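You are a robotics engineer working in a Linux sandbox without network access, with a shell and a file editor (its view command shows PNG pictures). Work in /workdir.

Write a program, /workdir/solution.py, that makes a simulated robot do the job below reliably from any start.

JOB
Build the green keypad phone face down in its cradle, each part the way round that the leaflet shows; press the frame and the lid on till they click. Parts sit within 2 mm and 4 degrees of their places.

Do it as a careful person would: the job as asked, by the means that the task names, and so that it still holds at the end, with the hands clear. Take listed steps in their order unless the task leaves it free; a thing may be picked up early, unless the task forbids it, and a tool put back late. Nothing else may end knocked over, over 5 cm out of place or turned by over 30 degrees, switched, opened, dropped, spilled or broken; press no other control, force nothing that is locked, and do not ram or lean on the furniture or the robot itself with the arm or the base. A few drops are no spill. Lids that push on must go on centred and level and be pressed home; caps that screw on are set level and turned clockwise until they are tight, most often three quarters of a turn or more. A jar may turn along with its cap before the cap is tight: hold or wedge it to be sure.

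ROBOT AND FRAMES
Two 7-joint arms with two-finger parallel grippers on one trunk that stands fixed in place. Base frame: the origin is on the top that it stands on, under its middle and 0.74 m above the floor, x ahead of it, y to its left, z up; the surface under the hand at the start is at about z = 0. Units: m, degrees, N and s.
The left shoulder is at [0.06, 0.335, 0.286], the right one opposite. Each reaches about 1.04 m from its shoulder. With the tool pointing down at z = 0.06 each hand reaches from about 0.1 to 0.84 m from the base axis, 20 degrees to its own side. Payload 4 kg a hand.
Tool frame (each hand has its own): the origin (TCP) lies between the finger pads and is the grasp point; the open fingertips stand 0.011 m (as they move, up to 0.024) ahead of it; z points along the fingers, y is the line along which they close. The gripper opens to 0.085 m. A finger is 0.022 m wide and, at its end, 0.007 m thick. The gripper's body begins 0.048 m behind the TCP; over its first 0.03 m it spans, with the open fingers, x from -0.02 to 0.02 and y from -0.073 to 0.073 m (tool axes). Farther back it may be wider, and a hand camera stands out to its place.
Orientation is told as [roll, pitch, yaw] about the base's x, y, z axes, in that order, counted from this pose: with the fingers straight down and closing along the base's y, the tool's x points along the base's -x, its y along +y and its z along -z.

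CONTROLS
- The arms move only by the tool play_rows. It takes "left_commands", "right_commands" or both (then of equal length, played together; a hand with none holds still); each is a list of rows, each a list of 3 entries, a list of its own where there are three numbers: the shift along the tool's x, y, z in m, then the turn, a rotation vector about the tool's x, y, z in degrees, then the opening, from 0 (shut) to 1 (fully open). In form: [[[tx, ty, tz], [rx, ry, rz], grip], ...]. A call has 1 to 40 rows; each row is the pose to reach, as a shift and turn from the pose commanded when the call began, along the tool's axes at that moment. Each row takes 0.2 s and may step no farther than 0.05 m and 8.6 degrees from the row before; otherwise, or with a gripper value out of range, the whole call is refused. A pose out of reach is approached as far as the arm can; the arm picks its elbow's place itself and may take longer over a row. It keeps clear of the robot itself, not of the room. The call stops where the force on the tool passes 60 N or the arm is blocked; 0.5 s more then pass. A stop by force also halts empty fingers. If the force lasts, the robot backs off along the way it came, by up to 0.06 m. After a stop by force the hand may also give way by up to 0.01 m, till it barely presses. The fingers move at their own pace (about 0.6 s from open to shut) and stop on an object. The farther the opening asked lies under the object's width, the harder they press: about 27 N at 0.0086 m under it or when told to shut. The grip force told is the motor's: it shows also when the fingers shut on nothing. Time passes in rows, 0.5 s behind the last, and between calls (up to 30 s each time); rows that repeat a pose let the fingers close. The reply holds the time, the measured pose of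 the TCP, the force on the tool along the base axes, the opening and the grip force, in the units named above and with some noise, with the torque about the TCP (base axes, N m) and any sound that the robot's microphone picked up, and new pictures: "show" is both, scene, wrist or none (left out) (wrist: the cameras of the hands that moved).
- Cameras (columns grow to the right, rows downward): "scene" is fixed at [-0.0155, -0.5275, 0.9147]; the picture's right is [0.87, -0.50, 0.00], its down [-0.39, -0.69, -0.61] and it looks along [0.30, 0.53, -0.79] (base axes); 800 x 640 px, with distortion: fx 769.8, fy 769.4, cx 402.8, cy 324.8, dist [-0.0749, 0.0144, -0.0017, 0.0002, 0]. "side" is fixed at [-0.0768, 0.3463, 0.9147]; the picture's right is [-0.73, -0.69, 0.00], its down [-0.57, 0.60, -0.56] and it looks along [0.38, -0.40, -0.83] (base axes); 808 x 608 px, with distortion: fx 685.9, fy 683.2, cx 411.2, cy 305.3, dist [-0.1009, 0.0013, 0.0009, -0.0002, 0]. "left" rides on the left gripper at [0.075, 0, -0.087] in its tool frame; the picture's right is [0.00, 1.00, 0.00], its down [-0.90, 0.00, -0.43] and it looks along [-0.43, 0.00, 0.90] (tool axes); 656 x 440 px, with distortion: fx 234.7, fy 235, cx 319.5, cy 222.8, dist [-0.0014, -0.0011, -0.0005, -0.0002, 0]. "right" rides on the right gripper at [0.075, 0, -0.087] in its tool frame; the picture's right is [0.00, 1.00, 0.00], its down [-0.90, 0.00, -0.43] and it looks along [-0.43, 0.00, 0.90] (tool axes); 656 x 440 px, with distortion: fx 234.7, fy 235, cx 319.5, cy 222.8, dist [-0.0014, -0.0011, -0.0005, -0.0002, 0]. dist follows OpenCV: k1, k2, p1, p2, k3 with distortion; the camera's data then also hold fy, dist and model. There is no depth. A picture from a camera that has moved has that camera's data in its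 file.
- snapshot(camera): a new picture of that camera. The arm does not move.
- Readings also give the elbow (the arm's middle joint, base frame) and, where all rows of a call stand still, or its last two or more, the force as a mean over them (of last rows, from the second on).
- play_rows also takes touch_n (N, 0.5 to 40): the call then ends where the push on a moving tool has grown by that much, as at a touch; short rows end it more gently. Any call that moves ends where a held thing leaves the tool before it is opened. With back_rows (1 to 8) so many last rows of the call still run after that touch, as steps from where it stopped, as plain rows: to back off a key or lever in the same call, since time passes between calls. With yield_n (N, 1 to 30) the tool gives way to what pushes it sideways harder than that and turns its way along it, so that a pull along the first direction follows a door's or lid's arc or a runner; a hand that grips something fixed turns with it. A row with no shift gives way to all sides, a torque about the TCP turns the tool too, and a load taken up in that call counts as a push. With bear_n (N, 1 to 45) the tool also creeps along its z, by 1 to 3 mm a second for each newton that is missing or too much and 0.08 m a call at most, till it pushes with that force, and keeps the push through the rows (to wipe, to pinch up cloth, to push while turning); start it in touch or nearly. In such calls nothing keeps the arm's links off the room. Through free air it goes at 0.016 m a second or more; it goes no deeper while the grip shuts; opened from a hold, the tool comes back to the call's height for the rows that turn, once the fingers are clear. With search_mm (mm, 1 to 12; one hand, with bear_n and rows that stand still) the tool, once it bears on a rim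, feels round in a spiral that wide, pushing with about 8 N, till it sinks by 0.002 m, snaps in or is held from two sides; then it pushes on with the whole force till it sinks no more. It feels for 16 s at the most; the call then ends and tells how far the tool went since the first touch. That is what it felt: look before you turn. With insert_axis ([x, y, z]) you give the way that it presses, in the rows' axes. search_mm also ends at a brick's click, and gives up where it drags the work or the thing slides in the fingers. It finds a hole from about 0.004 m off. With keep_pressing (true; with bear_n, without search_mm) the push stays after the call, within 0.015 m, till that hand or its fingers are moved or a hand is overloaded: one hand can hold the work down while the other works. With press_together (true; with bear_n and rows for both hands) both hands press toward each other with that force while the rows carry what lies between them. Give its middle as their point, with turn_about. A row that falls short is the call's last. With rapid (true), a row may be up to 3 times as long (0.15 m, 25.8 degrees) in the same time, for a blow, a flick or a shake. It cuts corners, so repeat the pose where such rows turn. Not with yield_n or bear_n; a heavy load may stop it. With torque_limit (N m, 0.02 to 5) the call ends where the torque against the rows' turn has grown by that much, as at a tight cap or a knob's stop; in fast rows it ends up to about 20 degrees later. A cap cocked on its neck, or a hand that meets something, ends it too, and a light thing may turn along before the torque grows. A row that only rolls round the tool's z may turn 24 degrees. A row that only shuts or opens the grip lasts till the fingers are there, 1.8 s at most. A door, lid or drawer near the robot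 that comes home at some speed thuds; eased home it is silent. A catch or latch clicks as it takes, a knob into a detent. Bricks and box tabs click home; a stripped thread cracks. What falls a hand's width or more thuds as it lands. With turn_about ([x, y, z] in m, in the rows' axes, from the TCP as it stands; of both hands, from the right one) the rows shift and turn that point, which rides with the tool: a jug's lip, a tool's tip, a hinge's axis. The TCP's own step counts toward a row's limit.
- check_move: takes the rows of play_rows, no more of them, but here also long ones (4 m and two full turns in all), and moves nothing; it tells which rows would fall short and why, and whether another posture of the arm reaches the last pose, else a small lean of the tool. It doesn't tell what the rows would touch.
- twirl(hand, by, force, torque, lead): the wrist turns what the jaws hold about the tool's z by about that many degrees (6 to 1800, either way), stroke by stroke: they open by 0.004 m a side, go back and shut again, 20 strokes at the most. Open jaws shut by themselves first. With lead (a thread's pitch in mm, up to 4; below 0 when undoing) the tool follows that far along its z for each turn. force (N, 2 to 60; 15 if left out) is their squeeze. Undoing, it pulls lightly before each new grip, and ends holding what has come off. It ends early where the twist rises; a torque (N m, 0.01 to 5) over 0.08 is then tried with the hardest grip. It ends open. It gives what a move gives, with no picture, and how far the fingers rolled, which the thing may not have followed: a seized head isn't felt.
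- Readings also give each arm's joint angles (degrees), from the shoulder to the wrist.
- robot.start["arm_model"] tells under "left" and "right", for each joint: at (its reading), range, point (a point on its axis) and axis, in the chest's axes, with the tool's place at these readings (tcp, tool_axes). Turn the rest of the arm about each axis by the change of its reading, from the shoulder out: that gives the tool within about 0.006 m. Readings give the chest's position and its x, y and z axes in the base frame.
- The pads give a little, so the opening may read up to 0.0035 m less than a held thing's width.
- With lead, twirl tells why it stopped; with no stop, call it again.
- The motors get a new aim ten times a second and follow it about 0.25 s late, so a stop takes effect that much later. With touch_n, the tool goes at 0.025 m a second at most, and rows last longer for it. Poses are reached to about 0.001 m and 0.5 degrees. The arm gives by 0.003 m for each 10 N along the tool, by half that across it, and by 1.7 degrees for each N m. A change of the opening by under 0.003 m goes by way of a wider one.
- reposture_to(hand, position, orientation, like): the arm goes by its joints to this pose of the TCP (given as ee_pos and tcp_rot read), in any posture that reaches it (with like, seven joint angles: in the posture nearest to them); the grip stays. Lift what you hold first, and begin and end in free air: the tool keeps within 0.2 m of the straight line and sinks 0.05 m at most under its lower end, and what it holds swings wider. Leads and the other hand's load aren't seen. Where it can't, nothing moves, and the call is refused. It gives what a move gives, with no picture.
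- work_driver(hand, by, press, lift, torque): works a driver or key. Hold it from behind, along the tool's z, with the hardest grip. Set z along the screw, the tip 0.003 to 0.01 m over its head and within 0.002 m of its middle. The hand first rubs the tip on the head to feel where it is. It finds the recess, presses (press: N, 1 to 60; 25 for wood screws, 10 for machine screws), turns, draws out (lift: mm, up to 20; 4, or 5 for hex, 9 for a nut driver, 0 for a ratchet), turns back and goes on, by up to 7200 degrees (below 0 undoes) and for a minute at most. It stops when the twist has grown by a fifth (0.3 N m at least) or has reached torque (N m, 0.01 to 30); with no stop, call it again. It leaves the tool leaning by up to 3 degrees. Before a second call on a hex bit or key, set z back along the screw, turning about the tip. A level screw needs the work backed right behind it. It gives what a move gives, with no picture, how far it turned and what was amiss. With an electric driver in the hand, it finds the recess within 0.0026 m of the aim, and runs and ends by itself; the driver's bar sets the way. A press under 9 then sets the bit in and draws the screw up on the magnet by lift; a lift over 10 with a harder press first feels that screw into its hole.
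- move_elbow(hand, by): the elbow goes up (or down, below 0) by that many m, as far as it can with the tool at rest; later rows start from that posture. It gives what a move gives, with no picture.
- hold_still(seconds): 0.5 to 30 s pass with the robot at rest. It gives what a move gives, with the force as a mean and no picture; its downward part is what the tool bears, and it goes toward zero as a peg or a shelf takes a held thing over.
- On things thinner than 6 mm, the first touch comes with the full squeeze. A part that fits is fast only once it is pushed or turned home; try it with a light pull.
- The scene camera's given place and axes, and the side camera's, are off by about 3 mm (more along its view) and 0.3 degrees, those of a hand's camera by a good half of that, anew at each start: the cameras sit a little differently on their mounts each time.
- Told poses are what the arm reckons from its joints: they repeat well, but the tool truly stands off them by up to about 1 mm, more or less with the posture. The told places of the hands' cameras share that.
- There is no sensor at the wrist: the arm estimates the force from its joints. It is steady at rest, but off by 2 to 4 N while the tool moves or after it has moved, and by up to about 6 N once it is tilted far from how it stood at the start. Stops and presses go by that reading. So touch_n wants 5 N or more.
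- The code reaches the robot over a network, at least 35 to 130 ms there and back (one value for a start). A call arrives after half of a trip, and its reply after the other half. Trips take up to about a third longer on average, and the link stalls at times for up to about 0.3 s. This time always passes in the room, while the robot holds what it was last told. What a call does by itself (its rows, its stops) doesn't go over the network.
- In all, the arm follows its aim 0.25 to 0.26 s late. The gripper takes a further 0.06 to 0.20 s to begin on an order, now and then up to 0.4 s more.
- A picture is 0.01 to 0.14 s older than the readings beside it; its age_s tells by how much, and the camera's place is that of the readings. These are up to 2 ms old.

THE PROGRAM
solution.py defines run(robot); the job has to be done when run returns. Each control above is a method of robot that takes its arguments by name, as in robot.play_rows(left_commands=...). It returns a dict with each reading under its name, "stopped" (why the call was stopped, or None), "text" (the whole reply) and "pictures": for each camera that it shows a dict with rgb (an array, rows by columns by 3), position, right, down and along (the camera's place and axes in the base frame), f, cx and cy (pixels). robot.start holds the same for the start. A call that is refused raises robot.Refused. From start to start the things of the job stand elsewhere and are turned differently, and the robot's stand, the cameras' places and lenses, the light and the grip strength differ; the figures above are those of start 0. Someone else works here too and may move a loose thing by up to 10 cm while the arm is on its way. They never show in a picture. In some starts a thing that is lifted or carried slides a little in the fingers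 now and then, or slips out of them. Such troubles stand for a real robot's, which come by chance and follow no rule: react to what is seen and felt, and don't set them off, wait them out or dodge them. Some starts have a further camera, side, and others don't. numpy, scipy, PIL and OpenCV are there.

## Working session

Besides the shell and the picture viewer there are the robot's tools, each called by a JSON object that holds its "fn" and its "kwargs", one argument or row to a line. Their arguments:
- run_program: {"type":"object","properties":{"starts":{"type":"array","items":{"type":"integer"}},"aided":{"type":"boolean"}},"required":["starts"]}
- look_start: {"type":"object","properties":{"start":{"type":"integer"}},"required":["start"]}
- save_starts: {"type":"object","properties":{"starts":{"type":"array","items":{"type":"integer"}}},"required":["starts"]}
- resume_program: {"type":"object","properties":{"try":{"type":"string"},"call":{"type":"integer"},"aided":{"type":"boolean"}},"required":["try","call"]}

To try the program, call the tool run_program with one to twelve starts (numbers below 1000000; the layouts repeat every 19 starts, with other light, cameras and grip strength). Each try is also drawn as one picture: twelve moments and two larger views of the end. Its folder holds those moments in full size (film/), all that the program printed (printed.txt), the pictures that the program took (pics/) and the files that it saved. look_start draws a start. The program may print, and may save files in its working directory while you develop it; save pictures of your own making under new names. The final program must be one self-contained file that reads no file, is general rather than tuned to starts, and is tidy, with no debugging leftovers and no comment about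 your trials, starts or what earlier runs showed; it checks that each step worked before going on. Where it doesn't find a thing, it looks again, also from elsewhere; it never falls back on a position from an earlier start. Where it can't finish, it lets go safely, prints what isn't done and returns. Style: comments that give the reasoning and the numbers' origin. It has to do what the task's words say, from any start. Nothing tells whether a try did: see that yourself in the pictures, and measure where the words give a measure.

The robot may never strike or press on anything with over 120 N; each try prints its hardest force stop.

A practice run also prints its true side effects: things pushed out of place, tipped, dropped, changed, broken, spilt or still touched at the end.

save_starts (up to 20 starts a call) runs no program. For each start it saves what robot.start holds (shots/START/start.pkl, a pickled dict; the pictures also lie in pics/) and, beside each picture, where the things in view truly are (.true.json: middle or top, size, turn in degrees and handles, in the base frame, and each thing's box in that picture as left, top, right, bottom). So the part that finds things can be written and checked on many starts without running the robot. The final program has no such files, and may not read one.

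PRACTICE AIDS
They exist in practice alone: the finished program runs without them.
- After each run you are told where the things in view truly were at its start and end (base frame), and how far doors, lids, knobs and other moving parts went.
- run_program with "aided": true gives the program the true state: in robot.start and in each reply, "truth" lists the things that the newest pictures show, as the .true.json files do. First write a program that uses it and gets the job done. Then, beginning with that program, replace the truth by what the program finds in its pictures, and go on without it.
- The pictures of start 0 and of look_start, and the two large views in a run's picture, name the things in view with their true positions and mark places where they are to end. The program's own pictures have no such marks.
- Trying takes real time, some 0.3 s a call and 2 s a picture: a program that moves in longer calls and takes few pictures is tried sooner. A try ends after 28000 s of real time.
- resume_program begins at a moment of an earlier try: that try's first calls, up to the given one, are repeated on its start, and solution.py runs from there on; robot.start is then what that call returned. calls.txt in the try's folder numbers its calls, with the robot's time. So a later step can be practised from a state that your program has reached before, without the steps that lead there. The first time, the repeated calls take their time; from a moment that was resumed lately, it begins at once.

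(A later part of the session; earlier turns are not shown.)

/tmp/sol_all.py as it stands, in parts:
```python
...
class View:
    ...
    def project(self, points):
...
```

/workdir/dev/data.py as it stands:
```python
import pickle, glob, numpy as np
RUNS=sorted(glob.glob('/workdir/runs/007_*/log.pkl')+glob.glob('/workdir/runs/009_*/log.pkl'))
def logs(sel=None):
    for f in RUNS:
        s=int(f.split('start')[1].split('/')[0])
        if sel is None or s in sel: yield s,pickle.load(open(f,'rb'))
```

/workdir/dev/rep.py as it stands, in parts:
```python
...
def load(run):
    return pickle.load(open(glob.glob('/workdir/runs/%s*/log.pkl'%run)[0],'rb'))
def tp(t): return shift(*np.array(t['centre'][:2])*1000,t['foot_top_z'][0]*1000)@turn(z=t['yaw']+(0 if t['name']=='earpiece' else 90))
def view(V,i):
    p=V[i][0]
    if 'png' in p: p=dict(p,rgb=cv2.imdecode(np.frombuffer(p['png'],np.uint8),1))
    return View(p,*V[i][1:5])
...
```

```bash
cd /workdir && cat src/30_vision.py; cat dev/hook.py; cat dev/x_drop.py
```

```text
# ------------------------------------------------------------------ finding things in the hand cameras

FULL_OPENING = 85.0
# A hand camera's told place in the tool frame; its axes are the picture's right, its down and the line of sight.
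TOLD_MOUNT = shift(75, 0, -87.5) @ turn(y=-25.5) @ turn(z=90)
MAT_COLOUR = np.array([92.0, 120.0, 112.0])   # the mat in neutral light; each camera is balanced to it


def tip_reach(opening):
    """How far the fingertips stand ahead of the TCP: they swing on 57 mm links (fitted to touches on a plate)."""
    return 24.4 - 57.15 + np.sqrt(57.15 ** 2 - (opening / 2 - 5.5) ** 2)


def colour_gain(pictures):
    """What to multiply a camera's colours by. The mat is the commonest greenish surface above the fingers."""
    pixels = np.vstack([picture["rgb"][:250].reshape(-1, 3) for picture in pictures]) + 4.0
    red, blue = np.log(pixels[:, 0] / pixels[:, 1]), np.log(pixels[:, 2] / pixels[:, 1])
    on_mat = (-0.5 < red) & (red < -0.12) & (-0.25 < blue) & (blue < 0.12) & (pixels[:, 1] > 45)
    return MAT_COLOUR / (np.median(pixels[on_mat], axis=0) - 4) if on_mat.any() else np.ones(3)


def corners(xs, ys, zs):
    return np.array(list(itertools.product(xs, ys, zs)), float)


def sample(image, pixels):
    pixels = pixels.astype(np.float32)
    return cv2.remap(image, pixels[..., 0], pixels[..., 1], cv2.INTER_LINEAR, borderMode=cv2.BORDER_REPLICATE)


class View:
    """One picture of a hand camera with the pose of its hand."""

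    def __init__(self, picture, tool, opening, mount, gain):
        self.picture, self.tool = picture, tool
        self.camera = tool @ mount
        self.image = cv2.GaussianBlur((picture["rgb"] * gain).astype(np.float32), (0, 0), 0.6)
        # In logarithms shade changes only the lightness; the 20 keeps the grain of dark pixels down.
        red, green, blue = np.moveaxis(np.log(self.image + 20), 2, 0)
        self.colour = (red + green + blue) / 3, red - green, blue - (red + green) / 2
        self.maps = {}
        self.hidden = np.zeros(red.shape, np.uint8)
        self.hide_hand(opening)

    def project(self, points):
        x, y, depth = np.moveaxis(apply(np.linalg.inv(self.camera), points), -1, 0)
        x, y = x / np.maximum(depth, 1), y / np.maximum(depth, 1)
        k1, k2, p1, p2, k3 = self.picture.get("dist", np.zeros(5))
        r2 = np.minimum(x * x + y * y, 4)
        stretch = 1 + r2 * (k1 + r2 * (k2 + r2 * k3))
        column = (x * stretch + 2 * p1 * x * y + p2 * (r2 + 2 * x * x)) * self.picture["f"]
        row = (y * stretch + 2 * p2 * x * y + p1 * (r2 + 2 * y * y)) * self.picture.get("fy", self.picture["f"])
        return np.stack([column + self.picture["cx"], row + self.picture["cy"]], axis=-1)

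    def frame_edge(self, pose, points, tangents, normals):
        """Where edge samples lie in the picture, and the directions along and outward there."""
        pixels, ahead, outside = (self.project(apply(pose, points + 0.1 * step)) for step in (0, tangents, normals))
        lengthwise = (ahead - pixels) / (np.linalg.norm(ahead - pixels, axis=1, keepdims=True) + 1e-9)
        across = lengthwise[:, ::-1] * (-1, 1)
        return pixels, lengthwise, across * np.sign(((outside - pixels) * across).sum(axis=1, keepdims=True))

    def hull(self, pose, points):
        """A mask of what a convex solid covers in the picture."""
        mask = np.zeros_like(self.hidden)
        pixels = np.clip(self.project(apply(pose, points)), -5000, 5000)
        return cv2.fillConvexPoly(mask, cv2.convexHull(np.round(pixels).astype(np.int32)), 1)

    def hide_hand(self, opening):
        half, tip = opening / 2, tip_reach(opening)
        solids = [corners((-20, 20), (-34, 34), (-70, -48))]
        for sign in (1, -1):
            pad = corners((-11.5, 11.5), (sign * half, sign * (half + 8)), (tip - 38, tip))
            knuckle = corners((-15, 15), (sign * (half + 4), sign * (half + 24)), (tip - 52, tip - 30))
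            root = corners((-20, 20), (sign * 24, sign * 66), (-62, -56))
            solids += [pad, np.vstack([knuckle, corners((-9, 9), (sign * (half + 10),), (tip - 8,))]),
                       np.vstack([knuckle, root])]
        for solid in solids:
            self.hidden |= self.hull(self.tool, solid)

    def without(self, *things):
        """The same view with these things (model, pose) counted as being in the way."""
        view = copy.copy(self)
        for model, pose in things:
            solid = [(*point, z) for point in model.body.outline for z in (0, model.height)]
            view.hidden = view.hidden | self.hull(pose, solid)
        return view

    def sees(self, pixels, margin=1):
        hidden = cv2.dilate(self.hidden, np.ones((2 * margin + 1,) * 2, np.uint8))
        hidden = cv2.copyMakeBorder(hidden[4:-4, 4:-4], 4, 4, 4, 4, cv2.BORDER_CONSTANT, value=1)
        return sample(hidden, pixels[None] if pixels.ndim == 2 else pixels).reshape(pixels.shape[:-1]) == 0

    def unlike(self, paint):
        """Per pixel: 0 where the colour is this paint's, rising to 1 where it is clearly another."""
        if paint not in self.maps:
            distance = sum(((channel - np.clip(channel, *limits)) / slack) ** 2
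                           for channel, limits, slack in zip(self.colour, PAINTS[paint], SLACK))
            self.maps[paint] = (distance / (1 + distance)).astype(np.float32)
        return self.maps[paint]


def grid(pose, count, step):
    """Points in a pose's xy plane, count steps each way from its origin."""
    ticks = np.arange(-count, count + 1) * step
    us, vs = np.meshgrid(ticks, ticks, indexing="ij")
    return apply(pose, np.stack([us, vs, np.zeros_like(us)], axis=-1))


def paint_maps(views, points, paints):
    """How unlike each paint the points look, as a mean over the views that show them; 0.5 where none does."""
    pixels = [view.project(points) for view in views]
    shown = [view.sees(spots).astype(np.float32) for view, spots in zip(views, pixels)]
    return {paint: (sum(seen * sample(view.unlike(paint), spots) for view, spots, seen in zip(views, pixels, shown))
                    + 0.005) / (sum(shown) + 0.01) for paint in paints}


def search(model, views, guess, reach, angles, step, allowed=None):
    """Slide and turn the model's probes in the plane of the guess; the best misfit (0 to 1) and its pose."""
    pad = int((np.hypot(model.length, model.width) / 2 + 4) / step) + 1
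    count = int(reach / step)
    points = grid(guess @ shift(z=model.body.top), count + pad, step)
    maps = {}
    for paint, unlike in paint_maps(views, points, {group[0] for group in model.probes}).items():
        maps[paint, True], maps[paint, False] = unlike, 1 - unlike
    size = 2 * count + 1
    barred = np.zeros((size, size), np.float32)
    if allowed:
        barred += ~allowed(points[pad:-pad, pad:-pad])
    best = np.inf, guess
    for angle in angles:
        rotation = turn(z=angle)
        total = barred.copy()
        for paint, wanted, spots in model.probes:
            cells = np.round(spots @ rotation[:2, :2].T / step).astype(int) + pad
            misfit = sum(maps[paint, wanted][i:i + size, j:j + size] for i, j in cells) / len(cells)
            total += misfit ** 2 / len(model.probes)   # squared, so that no group can be made up for by the others
        i, j = np.unravel_index(total.argmin(), total.shape)
        if total[i, j] < best[0] ** 2:
            best = float(total[i, j]) ** 0.5, guess @ shift((i - count) * step, (j - count) * step) @ rotation
    return best


def find_patches(views, paint, plane, reach, step):
    """Compact patches of a paint in a pose's xy plane: the pose of each (its y along the longer side) and its sides."""
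    count = int(reach / step)
    unlike = paint_maps(views, grid(plane, count, step), [paint])[paint]
    mask = cv2.morphologyEx((unlike < 0.4).astype(np.uint8), cv2.MORPH_OPEN, np.ones((3, 3)))
    for contour in cv2.findContours(mask.T.copy(), cv2.RETR_EXTERNAL, cv2.CHAIN_APPROX_NONE)[0]:
        middle, sides, angle = cv2.minAreaRect(contour)
        if cv2.contourArea(cv2.convexHull(contour)) > 0.6 * sides[0] * sides[1]:
            place = shift(*(np.array(middle) - count) * step) @ turn(z=angle + 90 * (sides[0] > sides[1]))
            yield plane @ place, *(np.sort(sides) + 1) * step


def find_tumbled(part, view, plane, reach, step, slack):
    """Pose and sides of each patch that may be a small part on its back or side: of its body's paint, as large as a
    face that it can stand on (or up to slack larger), and sharply set off all round, which a shadow is not."""
    faces = [(a, b) for a, b, c in itertools.permutations((part.length, part.width, part.height)) if a <= b and c < 4 * a]
    for pose, short, long in find_patches([view], part.body.paint, plane, reach, step):
        if any(0.7 * a < short < a + slack and 0.7 * b < long < b + slack for a, b in faces):
            points, normals = along(box(-short / 2, short / 2, -long / 2, long / 2), 1.5)
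            ring = view.project(apply(pose, np.pad([points - 1.5 * normals, points + 2.5 * normals], [(0, 0)] * 2 + [(0, 1)])))
            inner, outer = sample(np.dstack(view.colour), ring) / SLACK
            if np.percentile(np.linalg.norm(inner - outer, axis=1), 30) > 2:
                yield pose, short, long


def match_edges(edges, pose, view, reach):
    """Look across each visible edge sample for the picture's edge, up to reach pixels off.

    Returns the samples (model frame), their normals in the picture, the pixels found, a weight (0: none found) and
    whether each has to show: the outline of a dark body may be lost in shadow."""
    pixels, tangent, normal = view.frame_edge(pose, edges.top, edges.tangent, edges.normal)
    # Where a wall shows, its top, its foot and its shadow lie side by side and cannot be told apart.
    wall = ((view.project(apply(pose, edges.low)) - pixels) * normal).sum(axis=1)
    offsets = np.arange(-reach - 2, reach + 2.01, 0.5)
    line = pixels[:, None] + offsets[:, None] * normal[:, None]
    profile = sum(sample(view.image, line + side * tangent[:, None]) for side in (-0.8, 0, 0.8)) / 3
    slope = np.linalg.norm(profile[:, 2:] - profile[:, :-2], axis=2)[:, 2:-2]   # at offsets[3:-3]
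    # Crossing outward, the inside paint has to end or the outside paint has to begin.
    change = np.zeros_like(slope)
    for paints, sign in ((edges.inside, 1), (edges.outside, -1)):
        for paint in set(paints) - {""}:
            unlike = sample(view.unlike(paint), line[paints == paint])
            change[paints == paint] += sign * (unlike[:, 6:] - unlike[:, :-6])
    peaks = (slope[:, 1:-1] >= slope[:, :-2]) & (slope[:, 1:-1] > slope[:, 2:])
    sharpness = slope - cv2.erode(slope, np.ones((1, 9), np.uint8))   # a shadow's rim is soft
    merit = peaks * sharpness[:, 1:-1] ** 0.75 * np.clip(change[:, 1:-1] + 0.3, 0, 0.8)
    merit *= np.exp(-0.5 * (offsets[4:-4] / reach) ** 2)
    at, rows = merit.argmax(axis=1), np.arange(len(pixels))
    before, peak, after = (slope[rows, at + k] for k in range(3))
    offset = offsets[4 + at] + 0.25 * (before - after) / np.minimum(before - 2 * peak + after, -1e-6)
    weight = np.clip((peak - 3) / 12, 0, 1) * np.clip(change[rows, at + 1] * 2 + 0.3, 0, 1) * peaks[rows, at]
    used = view.sees(pixels, 3) & (wall < 0.5) & ~(edges.narrow & (reach > 2))
    plain = (edges.inside != "dark") | (edges.outside != "")
    return [column[used] for column in (edges.top, normal, pixels + offset[:, None] * normal, weight, plain)]


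def nudged(pose, step):
    return pose @ shift(*step[:3]) @ turn(*step[3:])


def fit(edges, views, pose, spread, prior=None, rough=4):
    """Bring the edges onto the pictures' edges, from a pose that is up to rough pixels off. The pose is also drawn
    toward the prior one (else the first), with this spread along and about its own axes.

    Returns the pose and the share of the visible edge that was found there."""
    prior, spread = pose if prior is None else prior, np.array(spread, float)
    for reach in (rough, rough, 3, 2, 2):
        tolerance = reach if reach > 2 else 1.0
        matches = [(view, *match_edges(edges, pose, view, reach)) for view in views]
        weight, plain = (np.concatenate([match[index] for match in matches]) for index in (4, 5))
        if weight[plain].sum() < 8:
            return pose, 0.0

        def misses(pose):
            return np.concatenate([((view.project(apply(pose, points)) - found) * normal).sum(axis=1)
                                   for view, points, normal, found, _, _ in matches])

        for _ in range(3):
            miss = misses(pose)
            slopes = np.array([(misses(nudged(pose, step)) - miss) / 0.01 for step in np.eye(6) * 0.01]).T
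            trust = weight * np.clip(1 - (miss / tolerance) ** 2, 0, 1) ** 2
            # Neighbouring samples err alike: a picture counts as 20 measurements, each good to 0.25 pixels.
            trust *= 20 * len(views) / len(miss) / 0.25 ** 2
            drift = between(prior, pose)
            drift = np.r_[drift[:3, 3], rotvec(drift)]
            system = slopes.T @ (slopes * trust[:, None]) + np.diag(spread ** -2)
            pose = nudged(pose, np.linalg.solve(system, -slopes.T @ (trust * miss) - drift / spread ** 2))
    return pose, float(np.mean(((abs(misses(pose)) < 0.8) & (weight > 0.1))[plain]))


def best_fit(edges, views, starts, spread, rough):
    """The best supported fit from several starts. A second round takes up the fine edges that the first passed by."""
    best = starts[0], 0.0
    for start in starts:
        first = fit(edges, views, start, spread, rough=rough)
        best = max(best, first, fit(edges, views, first[0], spread, rough=3), key=lambda found: found[1])
        if best[1] > 0.9:
            break
    return best


def find_mount(views):
    """The camera's true place on its hand, from views with the fingers wide open.

    The hand stands still in its camera's pictures, so in their mean it is sharp against a blur. Five of its edges
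    on each side (tool frame, dark on the inside) are slid until they lie on the strongest contrast."""
    tip, samples = tip_reach(FULL_OPENING), []
    for side in (1, -1):
        y = side * FULL_OPENING / 2
        for start, end, outward in (
                ((-10, y, tip - 26), (-10, y, tip - 5), (-1, 0, 0)),                            # pad's far edge
                ((-6, y, tip - 0.3), (6, y, tip - 0.3), (0, 0, 1)),                             # its tip
                ((11, y + 2 * side, tip - 34), (11, y + 2 * side, tip - 4), (0, side, 0)),      # rubber on metal
                ((11, y + 3 * side, tip - 36.8), (11, y + 6 * side, tip - 36.8), (0, 0, 1)),    # metal's rear end
                ((10.8, 9 * side, -48.8), (10.8, 14 * side, -48.8), (0, 0, 1))):                # the body's front
            samples += [(point, np.subtract(end, start) / 100, outward) for point in np.linspace(start, end, 10)]
    points, tangents, normals = map(np.array, zip(*samples))
    view, grey = views[0], np.mean([view.image.mean(axis=2) for view in views], axis=0)
    across = view.frame_edge(view.tool, points, tangents, normals)[2]
    offset = np.zeros(3)
    for step in (0.55, 0.12, 0.03):   # the first grid spans 5.5 mm each way, over three times the usual error
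        trials = offset + corners(*[np.arange(-10, 11) * step] * 3)
        pixels = view.project(apply(view.tool, points + trials[:, None]))
        contrast = sample(grey, pixels + 0.8 * across) - sample(grey, pixels - 0.8 * across)
        offset = trials[(np.sign(contrast) * np.sqrt(abs(contrast))).mean(axis=1).argmax()]
    return shift(*-offset) @ TOLD_MOUNT


def find_leaflet(views, cradle):
    """The leaflet's foot as the line x = a + b y: mat or a parts board lie before it and paper behind it."""
    ys = cradle[1, 3] + np.arange(-200, 201, 8)
    xs = cradle[0, 3] + np.arange(60, 300, 2)
    points = corners(xs, ys, [0]).reshape(len(xs), len(ys), 3)
    paper = []
    for view in views:
        pixels = view.project(points)
        paper.append(np.where(view.sees(pixels), 1 - sample(view.unlike("paper"), pixels), 0.0))
    paper = np.max(paper, axis=0).astype(np.float32)
    begins = np.zeros_like(paper)
    begins[4:-4] = sum(paper[4 + k:len(xs) - 4 + k] - paper[4 - k:len(xs) - 4 - k] for k in (1, 2, 3, 4)) / 4
    columns = np.broadcast_to(np.arange(len(ys)), paper.shape)
    lines = []
    for slope in np.arange(-0.3, 0.301, 0.01):
        rows = np.arange(len(xs))[:, None] + slope * (ys - cradle[1, 3]) / 2
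        score = sample(begins, np.stack([columns, rows], axis=-1)).mean(axis=1)
        lines.append((score.max(), xs[score.argmax()] - slope * cradle[1, 3], slope))
    return max(lines)


# ---- development logging
import pickle, time, traceback
np.set_printoptions(precision=2, suppress=True, linewidth=200)
_N={'front shell':SHELL,'earpiece':EARPIECE,'small display':DISPLAY,'rubber keypad':KEYPAD,'logic board':LOGIC_BOARD,'middle frame':FRAME,'vibration motor':MOTOR,'square camera':CAMERA,'round loudspeaker':LOUDSPEAKER,'slim battery':BATTERY,'battery lid':LID}
_L=[]; _T={}; _V=[]
class _R:
    def __init__(s,r): s._r=r; s.start=r.start; s.Refused=r.Refused; s.n=0; s.t=0
    def __getattr__(s,k):
        f=getattr(s._r,k)
        def g(**kw):
            r=f(**kw); s.n+=1
            for t in r.get('truth',[]) or []: _T[t['name']]=dict(t,call=s.n)
            s.t=r.get('t',s.t)
            if k!='snapshot': _L.append(dict(kind='call',n=s.n,f=k,kw=kw,reply={a:b for a,b in r.items() if a not in('pictures','truth')},truth={t['name']:(t['centre'],t['yaw'],t.get('tilt'),t['foot_top_z']) for t in r.get('truth',[]) or [] if t['name'] in _N}))
            return r
        return g
_vi=View.__init__
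def _init(self,*a):
    _vi(self,*a); self.id=len(_V); _V.append((dict({k:x for k,x in a[0].items() if k!='rgb'},png=cv2.imencode('.png',a[0]['rgb'])[1].tobytes()),)+a[1:]+(dict(_T),))
View.__init__=_init
def _note(job,tag,part,views,pose,a,b):
    arm=job.arm
    _L.append(dict(kind='note',tag=tag,part=part.name,views=[v.id for v in views],pose=np.copy(pose),a=a,b=b,n=_rob.n,t=_rob.t,truth=dict(_T),side=arm.side,tool=arm.pose.copy(),aim=arm.aim.copy(),cradle=None if job.cradle is None else job.cradle.copy(),built={k.name:v.copy() for k,v in job.built.items()},lying={k.name:v.copy() for k,v in job.lying.items()},force=arm.force,width=arm.width))
Job.note=_note
_run=run
def run(robot):
    global _rob
    _rob=_R(robot)
    for t in robot.start.get('truth',[]) or []: _T[t['name']]=t
    try: _run(_rob)
    except Exception: print(traceback.format_exc()[-900:])
    print('calls',_rob.n,'t',_rob.t)
    pickle.dump((_L,_V),open('log.pkl','wb'))

# ---- experiment: drop every part once on its way
_place=Job.place; _install=Job.install; _done=set(); _rng=[None]
def _p(job,step,held):
    arm=job.arm
    if _rng[0] is None: _rng[0]=np.random.default_rng(int(abs(_rob.start['left_joint angles'][0])*10+abs(_rob.start['right_joint angles'][3])*1000))
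    g=_rng[0]
    if step.part not in _done and DROP(step):
        _done.add(step.part)
        over=shift(z=step.rim+10)@job.seat(step)@np.linalg.inv(held)
        poses=job.room.route(arm.side,arm.aim,over,arm.joints[6]*OUTWARD[arm.side],arm.width,apply(held,step.part.rim))[0]; k=int(g.integers(max(1,len(poses)//4),len(poses)))
        arm.play(poses[:k])
        if step.part.small:
            p=shift(z=8)@arm.aim@turn(y=-g.uniform(20,45))
            if job.room.margin(arm.side,p)>0: arm.move(p)
        arm.set_opening(arm.width+5); arm.look()
        job.note('drop',step.part,[],arm.pose@held,0,0)
        raise Trouble('dropped '+step.part.name)
    _place(job,step,held)
def _i(job,step):
    try: _install(job,step)
    except Trouble as t:
        print('GAVE UP',t)
        if step.part in (SHELL,FRAME): raise
Job.place=_p; Job.install=_i
DROP=lambda step:True
```

```bash
cd /workdir && ls runs | tail -20 && cat runs/029_start11/printed.txt && echo ------ && cat runs/029_start6/printed.txt | uniq -c && echo ----- && cat runs/029_start3/printed.txt | uniq -c; cat dev/rep.py dev/m2.py dev/c1.py; df -h /workdir | tail -1
```

```text
024_start0
025_start0
026_start107
026_start193
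026_start196
026_start198
026_start200
026_start201
027_start107
027_start202
027_start203
027_start204
027_start205
027_start207
028_start11
028_start3
028_start6
029_start11
029_start3
029_start6
Trying again: dropped front shell.
Trying again: dropped earpiece.
Trying again: dropped display.
Trying again: dropped keypad.
Trying again: dropped logic board.
Trying again: the fingers closed to 31.1 mm on the logic board.
Trying again: the logic board is not to be found.
Trying again: the logic board is not to be found.
Trying again: the logic board is not to be found.
Trying again: the logic board is not to be found.
Trying again: the logic board is not to be found.
Trying again: the logic board is not to be found.
Trying again: the logic board is not to be found.
Trying again: the logic board is not to be found.
GAVE UP the logic board could not be put in
Trying again: dropped middle frame.
Trying again: the fingers met something on the way down to the middle frame.
Trying again: the fingers met something on the way down to the middle frame.
Trying again: the middle frame is not to be found.
The middle frame leaves no room for the fingers.
Trying again: dropped vibration motor.
The vibration motor does not lie face up.
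The vibration motor does not lie face up.
Trying again: the part has slipped out of the fingers.
The vibration motor does not lie face up.
Trying again: the part has slipped out of the fingers.
The vibration motor does not lie face up.
Trying again: the right hand did not get to its pose (the arm fell short).
The vibration motor does not lie face up.
The vibration motor does not lie face up.
The vibration motor does not lie face up.
Trying again: the part has slipped out of the fingers.
The square camera does not lie face up.
Trying again: the right hand did not get to its pose (the arm fell short).
While letting go, the part has slipped out of the fingers.
Trying again: dropped loudspeaker.
Trying again: the fingers closed to 11.9 mm on the loudspeaker.
Trying again: the fingers closed to 13.6 mm on the loudspeaker.
Trying again: dropped battery.
Trying again: dropped lid.
Trying again: the lid is not to be found.
The phone is built; the frame and the lid have clicked.
calls 2756 t 4235.9
------
      1 Trying again: dropped front shell.
      1 Trying again: dropped earpiece.
      1 Trying again: dropped display.
      1 Trying again: dropped keypad.
      1 Trying again: dropped logic board.
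      1 Trying again: dropped middle frame.
      1 Trying again: the middle frame is not to be found.
      1 Trying again: the middle frame is no longer under the hand.
      1 Trying again: dropped vibration motor.
      1 The vibration motor does not lie face up.
      1 The vibration motor leaves no room for the fingers.
      1 The vibration motor does not lie face up.
      1 The vibration motor leaves no room for the fingers.
      2 The vibration motor does not lie face up.
      1 Trying again: dropped square camera.
     16 The square camera does not lie face up.
      1 Trying again: the square camera is not to be found.
     16 The square camera does not lie face up.
      1 Trying again: the square camera is not to be found.
     16 The square camera does not lie face up.
      1 Trying again: the square camera is not to be found.
      9 The square camera does not lie face up.
      1 Trying again: dropped loudspeaker.
      9 Trying again: the loudspeaker is not to be found.
      1 GAVE UP the loudspeaker could not be put in
      1 Trying again: dropped battery.
      1 Trying again: dropped lid.
      1 The phone is built; the frame and the lid have clicked.
      1 calls 3645 t 5651.8
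-----
      1 Trying again: the fingers closed to 50.3 mm on the front shell.
      1 Trying again: dropped front shell.
      3 The front shell leaves no room for the fingers.
      1 Trying again: the fingers met something on the way down to the front shell.
      4 The front shell leaves no room for the fingers.
      1 Trying again: the fingers met something on the way down to the front shell.
      3 The front shell leaves no room for the fingers.
      1 Trying again: the fingers met something on the way down to the front shell.
      4 The front shell leaves no room for the fingers.
      1 Trying again: the fingers met something on the way down to the front shell.
      4 The front shell leaves no room for the fingers.
      1 Trying again: the fingers met something on the way down to the front shell.
      3 The front shell leaves no room for the fingers.
      1 Trying again: the fingers met something on the way down to the front shell.
      4 The front shell leaves no room for the fingers.
      1 Trying again: the fingers closed to 47.6 mm on the front shell.
      1 Trying again: dropped earpiece.
      1 The earpiece does not lie face up.
      1 Trying again: the fingers missed the tumbled earpiece.
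      1 The earpiece does not lie face up.
      1 Trying again: the fingers missed the tumbled earpiece.
      1 The earpiece does not lie face up.
      1 The earpiece leaves no room for the fingers.
      1 The earpiece does not lie face up.
      1 Trying again: the fingers missed the tumbled earpiece.
      1 The earpiece does not lie face up.
      1 Trying again: the fingers missed the tumbled earpiece.
      1 The earpiece does not lie face up.
      1 The earpiece leaves no room for the fingers.
      1 The earpiece does not lie face up.
      1 Trying again: the fingers missed the tumbled earpiece.
      1 The earpiece does not lie face up.
      1 Trying again: the fingers missed the tumbled earpiece.
      1 The earpiece does not lie face up.
      1 The earpiece leaves no room for the fingers.
      1 The earpiece does not lie face up.
      1 Trying again: the fingers missed the tumbled earpiece.
      1 The earpiece does not lie face up.
      1 Trying again: the fingers missed the tumbled earpiece.
      1 The earpiece does not lie face up.
      1 The earpiece leaves no room for the fingers.
      1 The earpiece does not lie face up.
      1 Trying again: the fingers missed the tumbled earpiece.
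      1 GAVE UP the earpiece could not be put in
      1 Trying again: dropped display.
      1 Trying again: dropped keypad.
      1 Trying again: dropped logic board.
      1 Trying again: dropped middle frame.
      1 Trying again: dropped vibration motor.
      1 Trying again: dropped square camera.
      6 The square camera does not lie face up.
      1 Trying again: dropped loudspeaker.
      9 Trying again: the loudspeaker is not to be found.
      1 GAVE UP the loudspeaker could not be put in
      1 Trying again: dropped battery.
      1 Trying again: dropped lid.
      1 The phone is built; the frame and the lid have clicked.
      1 calls 3081 t 4690.5
from lib import *
np.set_printoptions(formatter={'float':lambda x:'%.1f'%x})
BY={m.name:n for n,m in MODELS.items()}
def load(run):
    return pickle.load(open(glob.glob('/workdir/runs/%s*/log.pkl'%run)[0],'rb'))
def tp(t): return shift(*np.array(t['centre'][:2])*1000,t['foot_top_z'][0]*1000)@turn(z=t['yaw']+(0 if t['name']=='earpiece' else 90))
def view(V,i):
    p=V[i][0]
    if 'png' in p: p=dict(p,rgb=cv2.imdecode(np.frombuffer(p['png'],np.uint8),1))
    return View(p,*V[i][1:5])
if __name__=='__main__':
  for run in sys.argv[1].split(','):
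    L,V=load(run); print('==',run)
    for e in L:
        if e['kind']=='note' and (len(sys.argv)<3 or any(a in e['part'] or a==e['tag'] for a in sys.argv[2:])):
            n=BY.get(e['part']); t=e['truth'].get(n); s=''
            if t: T=tp(t); st=next(x for x in STEPS if x.part.name==e['part']); sy=st.symmetry or 1; T=T@turn(z=sy*round(wrap(heading(e['pose'])-heading(T))/sy)); s='%s z %d-%d t%s'%(d6(T,e['pose']),round(t['foot_top_z'][0]*1000),round(t['foot_top_z'][1]*1000),t.get('tilt'))
            else: s=np.r_[e['pose'][:3,3],rotvec(e['pose'])]
            if e['tag']=='held': s+=' in tool %s'%between(e['tool'],e['pose'])[:3,3]
            if e['tag'] in('over','down','seated'):
                st=next(x for x in STEPS if x.part.name==e['part']); s+=' seat %s'%d6(e['cradle']@e['built'][st.base.name]@st.seat,e['pose'])
            print(e['n'],e['side'][0],'%-7s'%e['tag'],e['part'][-6:],'%.2f %.2f'%(e['a'],e['b']),s)
        elif e['kind']=='call' and len(sys.argv)<3 and (e['reply']['stopped'] and 'touch_n' not in e['kw'] or 'heard' in e['reply']): print(e['n'],'   stop:',str(e['reply']['stopped'])[:80],e['reply'].get('heard'))
from rep import *
# usage: run:call[:tag] ...   draws the notes' views
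ims=[]
for a in sys.argv[1:]:
    r,n,*tag=a.split(':'); L,V=load(r)
    for e in L:
        if e['kind']=='note' and e['n']==int(n) and (not tag or e['tag']==tag[0]):
            m=CRADLE if e['part']=='cradle' else MODELS[BY[e['part']]]
            for i in e['views']: ims.append(draw(view(V,i),[(m,e['pose'])],int(__import__("os").environ.get("S",400)),'%s %s %s %.2f'%(r[-7:],n,e['tag'],e['b'])))
sheet(ims,'out/a.png',min(3,len(ims)))
from rep import *
L,V=load(sys.argv[1]); a,b=int(sys.argv[2]),int(sys.argv[3])
for e in L:
    if a<=e['n']<=b:
        if e['kind']=='call':
            r=e['reply']; sd='left' if 'left_commands' in e['kw'] or e['kw'].get('hand')=='left' else 'right'
            rows=e['kw'].get(sd+'_commands',[])
            print(e['n'],e['f'][:4],sd[0],len(rows),'t%.1f'%r['t'],np.array(r[sd+'_ee_pos'])*1000,np.array(r[sd+'_tcp_rot']),'F',np.array(r[sd+'_force']),'w%.1f/%.1f'%(r[sd+'_gripper_width']*1000,rows[-1][2]*85 if rows else -1),r[sd+'_finger_force'],str(r['stopped'] or '')[:60],r.get('heard',''))
        else:
            t=e['truth'].get(BY.get(e['part']))
            print('    ',e['tag'],e['pose'][:3,3],'%.1f'%heading(e['pose']),t and (t['centre'],t['yaw'],t['tilt'],t['foot_top_z']))
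/dev/vda        252G   14G   68G  17% /
```

```bash
cd /workdir/dev && python rep.py 029_start11 logic | head -30; python rep.py 029_start6 speaker | head -60
```

```text
== 029_start11
21 l survey   board 0.11 0.00 [1.1 -0.0 0.0 0.0 0.0 -0.0] z 15-20 t0
75 l survey   board 0.11 0.00 [0.5 -1.6 0.0 0.0 0.0 -0.0] z 15-20 t0
174 r survey   board 0.11 0.00 [0.5 -1.7 0.0 0.0 0.0 -0.0] z 15-20 t0
270 l survey   board 0.11 0.00 [0.7 -1.1 0.0 0.0 0.0 -0.0] z 15-20 t0
378 l survey   board 0.10 0.00 [0.8 -0.7 0.0 0.0 0.0 -0.0] z 15-20 t0
399 l measure  board 0.12 0.99 [1.1 -0.7 -0.0 -0.1 -0.1 -0.3] z 15-20 t0
402 l last     board 0.00 1.00 [0.9 -0.7 0.1 -0.0 -0.2 -0.3] z 15-20 t0
404 l ground   board 1.32 0.00 [0.9 -0.7 0.1 -0.0 -0.2 -0.3] z 15-20 t0
409 l closed   board 25.90 29.60 [0.6 -0.7 -0.3 0.0 -0.1 -0.3] z 15-20 t0
411 l held     board 0.00 0.91 [0.2 -0.3 -0.5 0.4 -0.1 -0.4] z 39-43 t0 in tool [-9.5 -0.1 25.8]
414 l drop     board 0.00 0.00 [0.6 0.1 31.4 0.3 -0.1 -0.2] z 7-23 t12
414 l trouble  board 0.00 0.00 [10.0 0.0 57.2 179.9 -0.2 0.5] z 7-23 t12
436 r survey   board 0.00 0.00 [1.2 -3.1 15.0 0.0 0.0 -0.0] z 7-23 t12
443 r measure  board 0.12 0.97 [1.7 -0.0 6.2 12.3 0.5 -0.1] z 7-23 t12
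447 r measure  board 0.15 0.96 [1.5 0.1 6.2 12.2 0.6 -0.1] z 7-23 t12
450 r last     board 0.00 0.97 [1.3 0.2 6.0 12.3 0.9 -0.1] z 7-23 t12
452 r ground   board 1.94 0.00 [1.0 -0.8 5.0 12.3 0.7 -1.1] z 8-29 t18
458 r closed   board 31.10 30.40 [1.4 3.3 6.3 12.3 0.7 -1.1] z 7-29 t18
458 r trouble  board 0.00 0.00 [11.9 -2.5 31.3 -167.7 1.3 1.0] z 7-29 t18
467 r measure  board 0.66 0.14 [-19.7 -32.5 -45.3 -1.7 -2.4 -19.8] z 62-74 t9
467 r measure  board 0.38 0.23 [-40.8 43.1 -63.1 1.1 4.5 -86.8] z 62-74 t9
492 l survey   board 0.00 0.00 [-734.8 317.7 -189.0 0.0 0.0 160.0] z 189-197 t4
498 l measure  board 0.64 0.25 [-718.1 328.2 -172.3 0.9 -0.1 165.7] z 188-197 t4
498 l measure  board 0.44 0.47 [-687.2 391.9 -177.0 1.0 21.7 164.1] z 188-197 t4
498 l survey   board 0.00 0.00 [-792.3 551.0 -173.0 0.0 0.0 16.0] z 188-197 t4
498 l survey   board 0.00 0.00 [-759.2 550.5 -166.0 -0.0 -0.0 -140.0] z 188-197 t4
522 r survey   board 0.00 0.00 [138.3 -80.9 -114.0 0.0 0.0 121.0] z 114-131 t14
526 r measure  board 0.56 0.18 [-23.3 -31.5 -32.0 -15.9 -1.5 10.5] z 49-58 t4
526 r measure  board 0.30 0.98 [0.7 1.1 2.1 3.6 0.4 -0.5] z 49-58 t4
== 029_start6
23 l survey  peaker 0.19 0.00 [1.0 0.5 0.0 0.0 0.0 0.0] z 15-21 t0
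67 r survey  peaker 0.19 0.00 [1.0 1.4 0.0 0.0 0.0 0.0] z 15-21 t0
161 l survey  peaker 0.19 0.00 [-0.2 1.4 0.0 0.0 0.0 0.0] z 15-21 t0
245 l survey  peaker 0.20 0.00 [1.0 0.5 0.0 0.0 0.0 0.0] z 15-21 t0
334 l survey  peaker 0.20 0.00 [1.0 1.1 0.0 0.0 0.0 0.0] z 15-21 t0
423 l survey  peaker 0.19 0.00 [1.0 0.9 0.0 0.0 0.0 0.0] z 15-21 t0
482 r survey  peaker 0.19 0.00 [-0.2 1.6 0.0 0.0 0.0 0.0] z 15-21 t0
728 l survey  peaker 0.19 0.00 [1.0 1.2 0.0 0.0 0.0 0.0] z 15-21 t0
923 r survey  peaker 0.19 0.00 [0.0 0.6 0.0 0.0 0.0 0.0] z 15-21 t0
2270 l measure peaker 0.16 0.93 [-0.2 0.0 -0.9 0.1 -0.2 0.0] z 15-21 t0
2273 l last    peaker 0.00 0.93 [-0.3 -0.1 -0.8 0.1 -0.2 -0.0] z 15-21 t0
2275 l ground  peaker -6.42 0.00 [-0.3 -0.1 -0.8 0.1 -0.2 -0.0] z 15-20 t0
2279 l closed  peaker 20.00 16.80 [0.1 -0.0 -0.2 0.1 -0.3 -0.0] z 15-22 t4
2281 l held    peaker 0.00 0.97 [0.8 -0.4 0.5 0.3 -0.1 0.2] z 38-45 t4 in tool [-0.0 -0.1 26.3]
2285 l drop    peaker 0.00 0.00 [-36.8 40.7 39.7 0.2 22.0 0.1] z 8-14 t180
2285 l trouble peaker 0.00 0.00 [26.9 -40.6 64.1 -0.1 157.9 0.0] z 8-14 t180
2308 r survey  peaker 0.00 0.00 [-82.0 62.2 7.0 0.0 0.0 0.0] z 8-14 t180
2314 r measure peaker 0.40 0.26 [-91.3 64.4 1.8 0.0 0.0 0.0] z 8-14 t180
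2314 r measure peaker 0.38 0.21 [1.0 62.5 -4.5 0.0 0.0 0.0] z 8-14 t180
2317 r survey  peaker 0.00 0.00 [29.2 62.2 7.0 0.0 0.0 0.0] z 8-14 t180
2325 r measure peaker 0.40 0.23 [29.9 64.3 2.2 -0.0 0.0 -0.0] z 8-14 t180
2325 r measure peaker 0.39 0.25 [32.4 60.6 -8.8 -0.0 -0.0 0.0] z 8-14 t180
2327 r survey  peaker 0.00 0.00 [-103.2 -53.6 7.0 0.0 0.0 0.0] z 8-14 t180
2331 r measure peaker 0.45 0.41 [-107.5 -58.2 -3.2 -0.0 0.0 0.0] z 8-14 t180
2331 r measure peaker 0.39 0.51 [-168.6 -52.3 -24.3 0.0 -0.1 0.0] z 8-14 t180
2358 l survey  peaker 0.00 0.00 [-79.5 105.5 14.0 0.0 0.0 0.0] z 8-14 t180
2362 l measure peaker 0.42 0.22 [-73.3 106.7 23.1 0.0 -0.0 0.0] z 8-14 t180
2362 l measure peaker 0.38 0.22 [25.2 107.1 23.9 0.0 -0.0 -0.0] z 8-14 t180
2364 l survey  peaker 0.00 0.00 [-85.8 116.7 0.0 0.0 0.0 0.0] z 8-14 t180
2370 l measure peaker 0.43 0.23 [-69.7 117.8 -1.6 -0.0 -0.0 -0.0] z 8-14 t180
2370 l measure peaker 0.38 0.22 [12.5 63.6 -15.5 0.0 0.0 -0.0] z 8-14 t180
2372 l survey  peaker 0.00 0.00 [-74.5 124.2 -8.0 0.0 0.0 0.0] z 8-14 t180
2376 l measure peaker 0.41 0.17 [-58.9 115.9 1.9 -0.0 0.0 -0.0] z 8-14 t180
2376 l measure peaker 0.37 0.29 [24.7 107.9 17.6 -0.0 0.0 -0.0] z 8-14 t180
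2401 r survey  peaker 0.00 0.00 [-90.8 71.9 -8.0 0.0 0.0 0.0] z 8-14 t180
2405 r measure peaker 0.43 0.24 [-88.0 79.3 -3.6 0.0 -0.0 -0.0] z 8-14 t180
2405 r measure peaker 0.37 0.26 [7.1 60.6 -10.7 0.0 0.0 0.0] z 8-14 t180
2407 r survey  peaker 0.00 0.00 [-83.2 81.4 7.0 0.0 0.0 0.0] z 8-14 t180
2411 r measure peaker 0.43 0.19 [-90.9 85.9 -7.2 0.0 -0.0 0.0] z 8-14 t180
2411 r measure peaker 0.39 0.20 [1.5 59.1 -6.8 0.0 -0.0 0.0] z 8-14 t180
2413 r survey  peaker 0.00 0.00 [-53.2 112.0 7.0 0.0 0.0 0.0] z 8-14 t180
2419 r measure peaker 0.44 0.17 [-38.4 109.1 17.8 0.0 0.0 -0.0] z 8-14 t180
2419 r measure peaker 0.31 0.25 [32.8 83.6 1.3 -0.0 0.0 -0.0] z 8-14 t180
2421 r trouble peaker 0.00 0.00 [128.4 -111.4 52.3 0.5 -179.8 0.2] z 8-14 t180
2446 l survey  peaker 0.00 0.00 [-84.5 63.3 0.0 0.0 0.0 0.0] z 8-14 t180
2450 l measure peaker 0.40 0.23 [-85.2 63.9 4.1 0.0 0.0 0.0] z 8-14 t180
2450 l measure peaker 0.40 0.20 [-84.5 63.5 17.3 -0.0 -0.0 0.0] z 8-14 t180
2452 l survey  peaker 0.00 0.00 [28.0 62.1 14.0 0.0 0.0 0.0] z 8-14 t180
2456 l measure peaker 0.42 0.23 [31.1 64.0 2.3 0.0 0.0 0.0] z 8-14 t180
2456 l measure peaker 0.35 0.52 [-81.5 108.6 12.2 -0.0 -0.0 0.0] z 8-14 t180
2458 l survey  peaker 0.00 0.00 [28.0 110.6 14.0 0.0 0.0 0.0] z 8-14 t180
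2462 l measure peaker 0.44 0.25 [33.0 110.4 6.6 0.0 0.0 -0.0] z 8-14 t180
2462 l measure peaker 0.34 0.40 [-80.4 102.7 12.5 -0.0 -0.1 -0.0] z 8-14 t180
2486 r survey  peaker 0.00 0.00 [-79.5 105.7 14.0 0.0 0.0 0.0] z 8-14 t180
2490 r measure peaker 0.43 0.23 [-82.0 104.5 8.7 0.0 -0.0 0.0] z 8-14 t180
2490 r measure peaker 0.39 0.19 [1.2 62.5 20.4 -0.0 -0.0 0.0] z 8-14 t180
2492 r survey  peaker 0.00 0.00 [-85.8 117.0 0.0 0.0 0.0 0.0] z 8-14 t180
2496 r measure peaker 0.44 0.20 [-70.3 116.6 -0.8 -0.0 0.0 -0.0] z 8-14 t180
2496 r measure peaker 0.37 0.25 [11.4 63.0 -13.3 0.0 -0.0 -0.0] z 8-14 t180Traceback (most recent call last):
  File "/workdir/dev/rep.py", line 22, in <module>
    print(e['n'],e['side'][0],'%-7s'%e['tag'],e['part'][-6:],'%.2f %.2f'%(e['a'],e['b']),s)
    ~~~~~^^^^^^^^^^^^^^^^^^^^^^^^^^^^^^^^^^^^^^^^^^^^^^^^^^^^^^^^^^^^^^^^^^^^^^^^^^^^^^^^^^
BrokenPipeError: [Errno 32] Broken pipe
Traceback (most recent call last):
  File "/workdir/dev/rep.py", line 22, in <module>
    print(e['n'],e['side'][0],'%-7s'%e['tag'],e['part'][-6:],'%.2f %.2f'%(e['a'],e['b']),s)
    ~~~~~^^^^^^^^^^^^^^^^^^^^^^^^^^^^^^^^^^^^^^^^^^^^^^^^^^^^^^^^^^^^^^^^^^^^^^^^^^^^^^^^^^
BrokenPipeError: [Errno 32] Broken pipe
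```

```bash
cd /workdir/dev && cat lib.py; python c1.py 029_start11 450 468; python - <<'E'
from rep import *
L,V=load('029_start6')
ids=[i for i,v in enumerate(V)]
e=[e for e in L if e['kind']=='note' and e['n']==2308][0]
t=e['truth']['round loudspeaker']; print(t)
T=tp(t)
n=[x for x in L if x['kind']=='note' and x['n']==2314][0]
last=n['views'][0]
ims=[]
for i in range(last-7,last+2):
    v=view(V,i); px=v.project(T[:3,3]); 
    if 0<px[0]<656 and 0<px[1]<440:
        print(i,px)
        im=np.clip(v.image,0,255).astype(np.uint8); x,y=int(px[0]),int(px[1])
        im=cv2.copyMakeBorder(im,60,60,60,60,0)[y:y+120,x:x+120]
        ims.append(cv2.resize(im,None,fx=3,fy=3,interpolation=cv2.INTER_CUBIC))
import os
if os.path.exists('../out/a.png'): os.remove('../out/a.png')
cv2.imwrite('../out/a.png',np.hstack(ims)[:,:,::-1])
E
```

```text
import sys,glob,pickle,time
sys.path.insert(0,'/workdir/dev')
src=''.join(open(f).read() for f in sorted(glob.glob('/workdir/src/*.py')))
open('/tmp/sol_all.py','w').write(src)
exec(compile(src,'/tmp/sol_all.py','exec'))
from data import logs
np.set_printoptions(precision=2,suppress=True,linewidth=200)
MODELS={'front shell':SHELL,'earpiece':EARPIECE,'small display':DISPLAY,'rubber keypad':KEYPAD,'logic board':LOGIC_BOARD,'middle frame':FRAME,'vibration motor':MOTOR,'square camera':CAMERA,'round loudspeaker':LOUDSPEAKER,'slim battery':BATTERY,'battery lid':LID}
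def tpose(t): return shift(*(np.array(t['centre'])*1000-[0,0,t['size'][2]*500]))@turn(z=t['yaw']+90) if t['foot_top_z'][0]!=0.015 else shift(*np.array(t['centre'][:2])*1000,15)@turn(z=t['yaw']+90)
def d6(a,b): d=between(a,b); return np.r_[d[:3,3],rotvec(d)]
def mkviews(log,mounts=True):
    g={s:colour_gain([l['pic'] for l in log if l['side']==s and l['tag'].startswith('survey')]) for s in ('left','right')}
    M={s:find_mount([View(l['pic'],l['pose'],l['w'],TOLD_MOUNT,g[s]) for l in log if l['side']==s and l['tag'].startswith('survey')]) if mounts else TOLD_MOUNT for s in g}
    for l in log: l['view']=View(l['pic'],l['pose'],l['w'],M[l['side']],g[l['side']]); l['mount']=M[l['side']]
    return log
def save(fn,im): cv2.imwrite(fn,np.ascontiguousarray(im[:,:,::-1]))
def sheet(ims,fn,c=4):
    H=max(i.shape[0] for i in ims); W=max(i.shape[1] for i in ims)
    ims=[np.pad(i,((0,H-i.shape[0]),(0,W-i.shape[1]),(0,0))) for i in ims]
    while len(ims)%c: ims.append(np.zeros_like(ims[0]))
    save(fn,np.vstack([np.hstack(ims[i:i+c]) for i in range(0,len(ims),c)]))
def draw(view,things,size=400,label='',centre=None,half=None):
    m,p=things[0]; px=view.project(apply(p,np.vstack([m.edges.top,m.edges.low])))
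    px=np.clip(px,0,[656,440])
    c=(px.min(0)+px.max(0))/2 if centre is None else np.array(centre); h=half or np.ptp(px,axis=0).max()/2+10; k=size/(2*h)
    M=np.array([[k,0,size/2-k*c[0]],[0,k,size/2-k*c[1]]])
    im=np.clip(255*(np.clip(view.image,0,255)/255)**0.75,0,255).astype(np.uint8)
    im=cv2.warpAffine(im,M,(size,size),flags=cv2.INTER_CUBIC)
    hid=cv2.warpAffine(view.hidden,M,(size,size),flags=cv2.INTER_NEAREST); im[cv2.morphologyEx(hid,cv2.MORPH_GRADIENT,np.ones((2,2),np.uint8))>0]=(255,0,255)
    for m,p in things:
        P,N,F,W,_=match_edges(m.edges,p,view,2); q=view.project(apply(p,P))
        for a,f,w,n in zip(q,F,W,N):
            ok=w>0.1 and abs((a-f)@n)<0.8
            cv2.circle(im,tuple(np.round((M[:,:2]@a+M[:,2])*16).astype(int)),14,(0,255,0) if ok else (255,0,0),-1,cv2.LINE_AA,4)
    cv2.putText(im,label,(3,14),0,0.45,(255,255,0),1,cv2.LINE_AA)
    return im
     last [334.2 201.6 13.0] 15.8 ([0.333, 0.201, 0.015], -74.0, 12, [0.007, 0.023])
451 play r 1 t603.1 [346.9 198.4 45.7] [-12.6 -1.0 -164.2] F [-0.1 -0.3 -0.5] w34.3/33.8 0.1  
452 play r 10 t605.5 [345.9 201.3 38.0] [-12.5 -0.9 -163.9] F [-0.9 3.8 2.8] w33.6/33.8 10.2 stopped in row 9 (right hand): the force on the tool changed 
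     ground [334.2 201.6 13.0] 15.8 ([0.333, 0.202, 0.018], -73.0, 18, [0.008, 0.029])
453 play r 4 t606.8 [346.3 197.9 37.0] [-12.3 -0.8 -164.3] F [-0.7 -0.8 -0.6] w33.9/33.8 0.0  
454 play r 2 t607.8 [346.3 198.1 37.4] [-12.3 -0.8 -164.3] F [-0.7 -0.6 -0.2] w33.9/33.8 0.0  
455 play r 2 t608.7 [345.9 198.4 39.0] [-12.3 -0.8 -163.8] F [-0.2 -0.6 -0.4] w33.9/33.8 0.1  
456 play r 4 t610.1 [345.9 198.8 38.6] [-12.3 -0.8 -163.8] F [0.1 -0.4 -0.3] w33.9/33.8 0.0  
457 play r 2 t611.2 [345.9 198.7 38.5] [-12.3 -0.8 -163.8] F [0.3 -0.3 -0.1] w30.8/27.0 11.8  
458 play r 2 t612.4 [346.1 199.1 38.3] [-12.3 -0.8 -163.8] F [0.5 -0.6 0.2] w31.1/22.8 30.4  
     closed [334.4 201.6 13.3] 15.8 ([0.334, 0.198, 0.018], -73.0, 18, [0.007, 0.029])
     trouble [346.1 199.1 38.3] -164.0 ([0.334, 0.198, 0.018], -73.0, 18, [0.007, 0.029])
459 play r 4 t613.5 [346.0 200.0 38.6] [-12.3 -0.8 -163.8] F [-0.4 -0.1 1.6] w31.1/22.8 29.8 stopped in row 3 (right hand): the force on the tool changed 
460 play r 1 t614.3 [345.9 198.8 39.2] [-12.3 -0.8 -163.8] F [-1.4 -0.4 0.6] w31.1/22.8 29.6  
461 play r 2 t615.8 [346.1 198.7 39.6] [-12.3 -0.7 -163.8] F [-1.2 -1.0 0.1] w36.4/37.1 2.7  
462 play r 3 t617.0 [345.8 199.0 65.3] [-12.3 -0.7 -163.8] F [-0.3 0.1 -1.2] w36.4/37.1 2.2  
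463 play r 2 t617.9 [345.9 199.0 64.8] [-12.3 -0.7 -163.8] F [-0.1 -0.2 -1.0] w36.4/37.1 3.1  
464 play r 3 t619.7 [358.4 152.9 73.0] [-6.1 -0.8 -164.4] F [-1.0 0.2 0.3] w85.1/85.0 0.2  
466 play r 2 t620.8 [345.7 201.2 72.9] [-5.8 -0.8 -164.5] F [0.4 -1.1 0.8] w85.1/85.0 0.0  
     measure [317.0 187.4 16.7] -3.8 ([0.327, 0.224, 0.068], -74.0, 9, [0.062, 0.074])
     measure [275.9 254.1 -1.1] -70.8 ([0.327, 0.224, 0.068], -74.0, 9, [0.062, 0.074])
468 play r 18 t627.0 [394.6 -397.3 125.5] [-9.4 -0.1 -101.8] F [-0.1 0.3 0.1] w85.1/85.0 0.1  
{'name': 'round loudspeaker', 'centre': [0.377, -0.006, 0.011], 'size': [0.02, 0.02, 0.006], 'yaw': 38.0, 'tilt': 180, 'foot_top_z': [0.008, 0.014], 'call': 2308}
465 [237.8 59.5]
469 [395.1 96.9]
470 [338.3 97.0]
471 [423.7 96.5]
```

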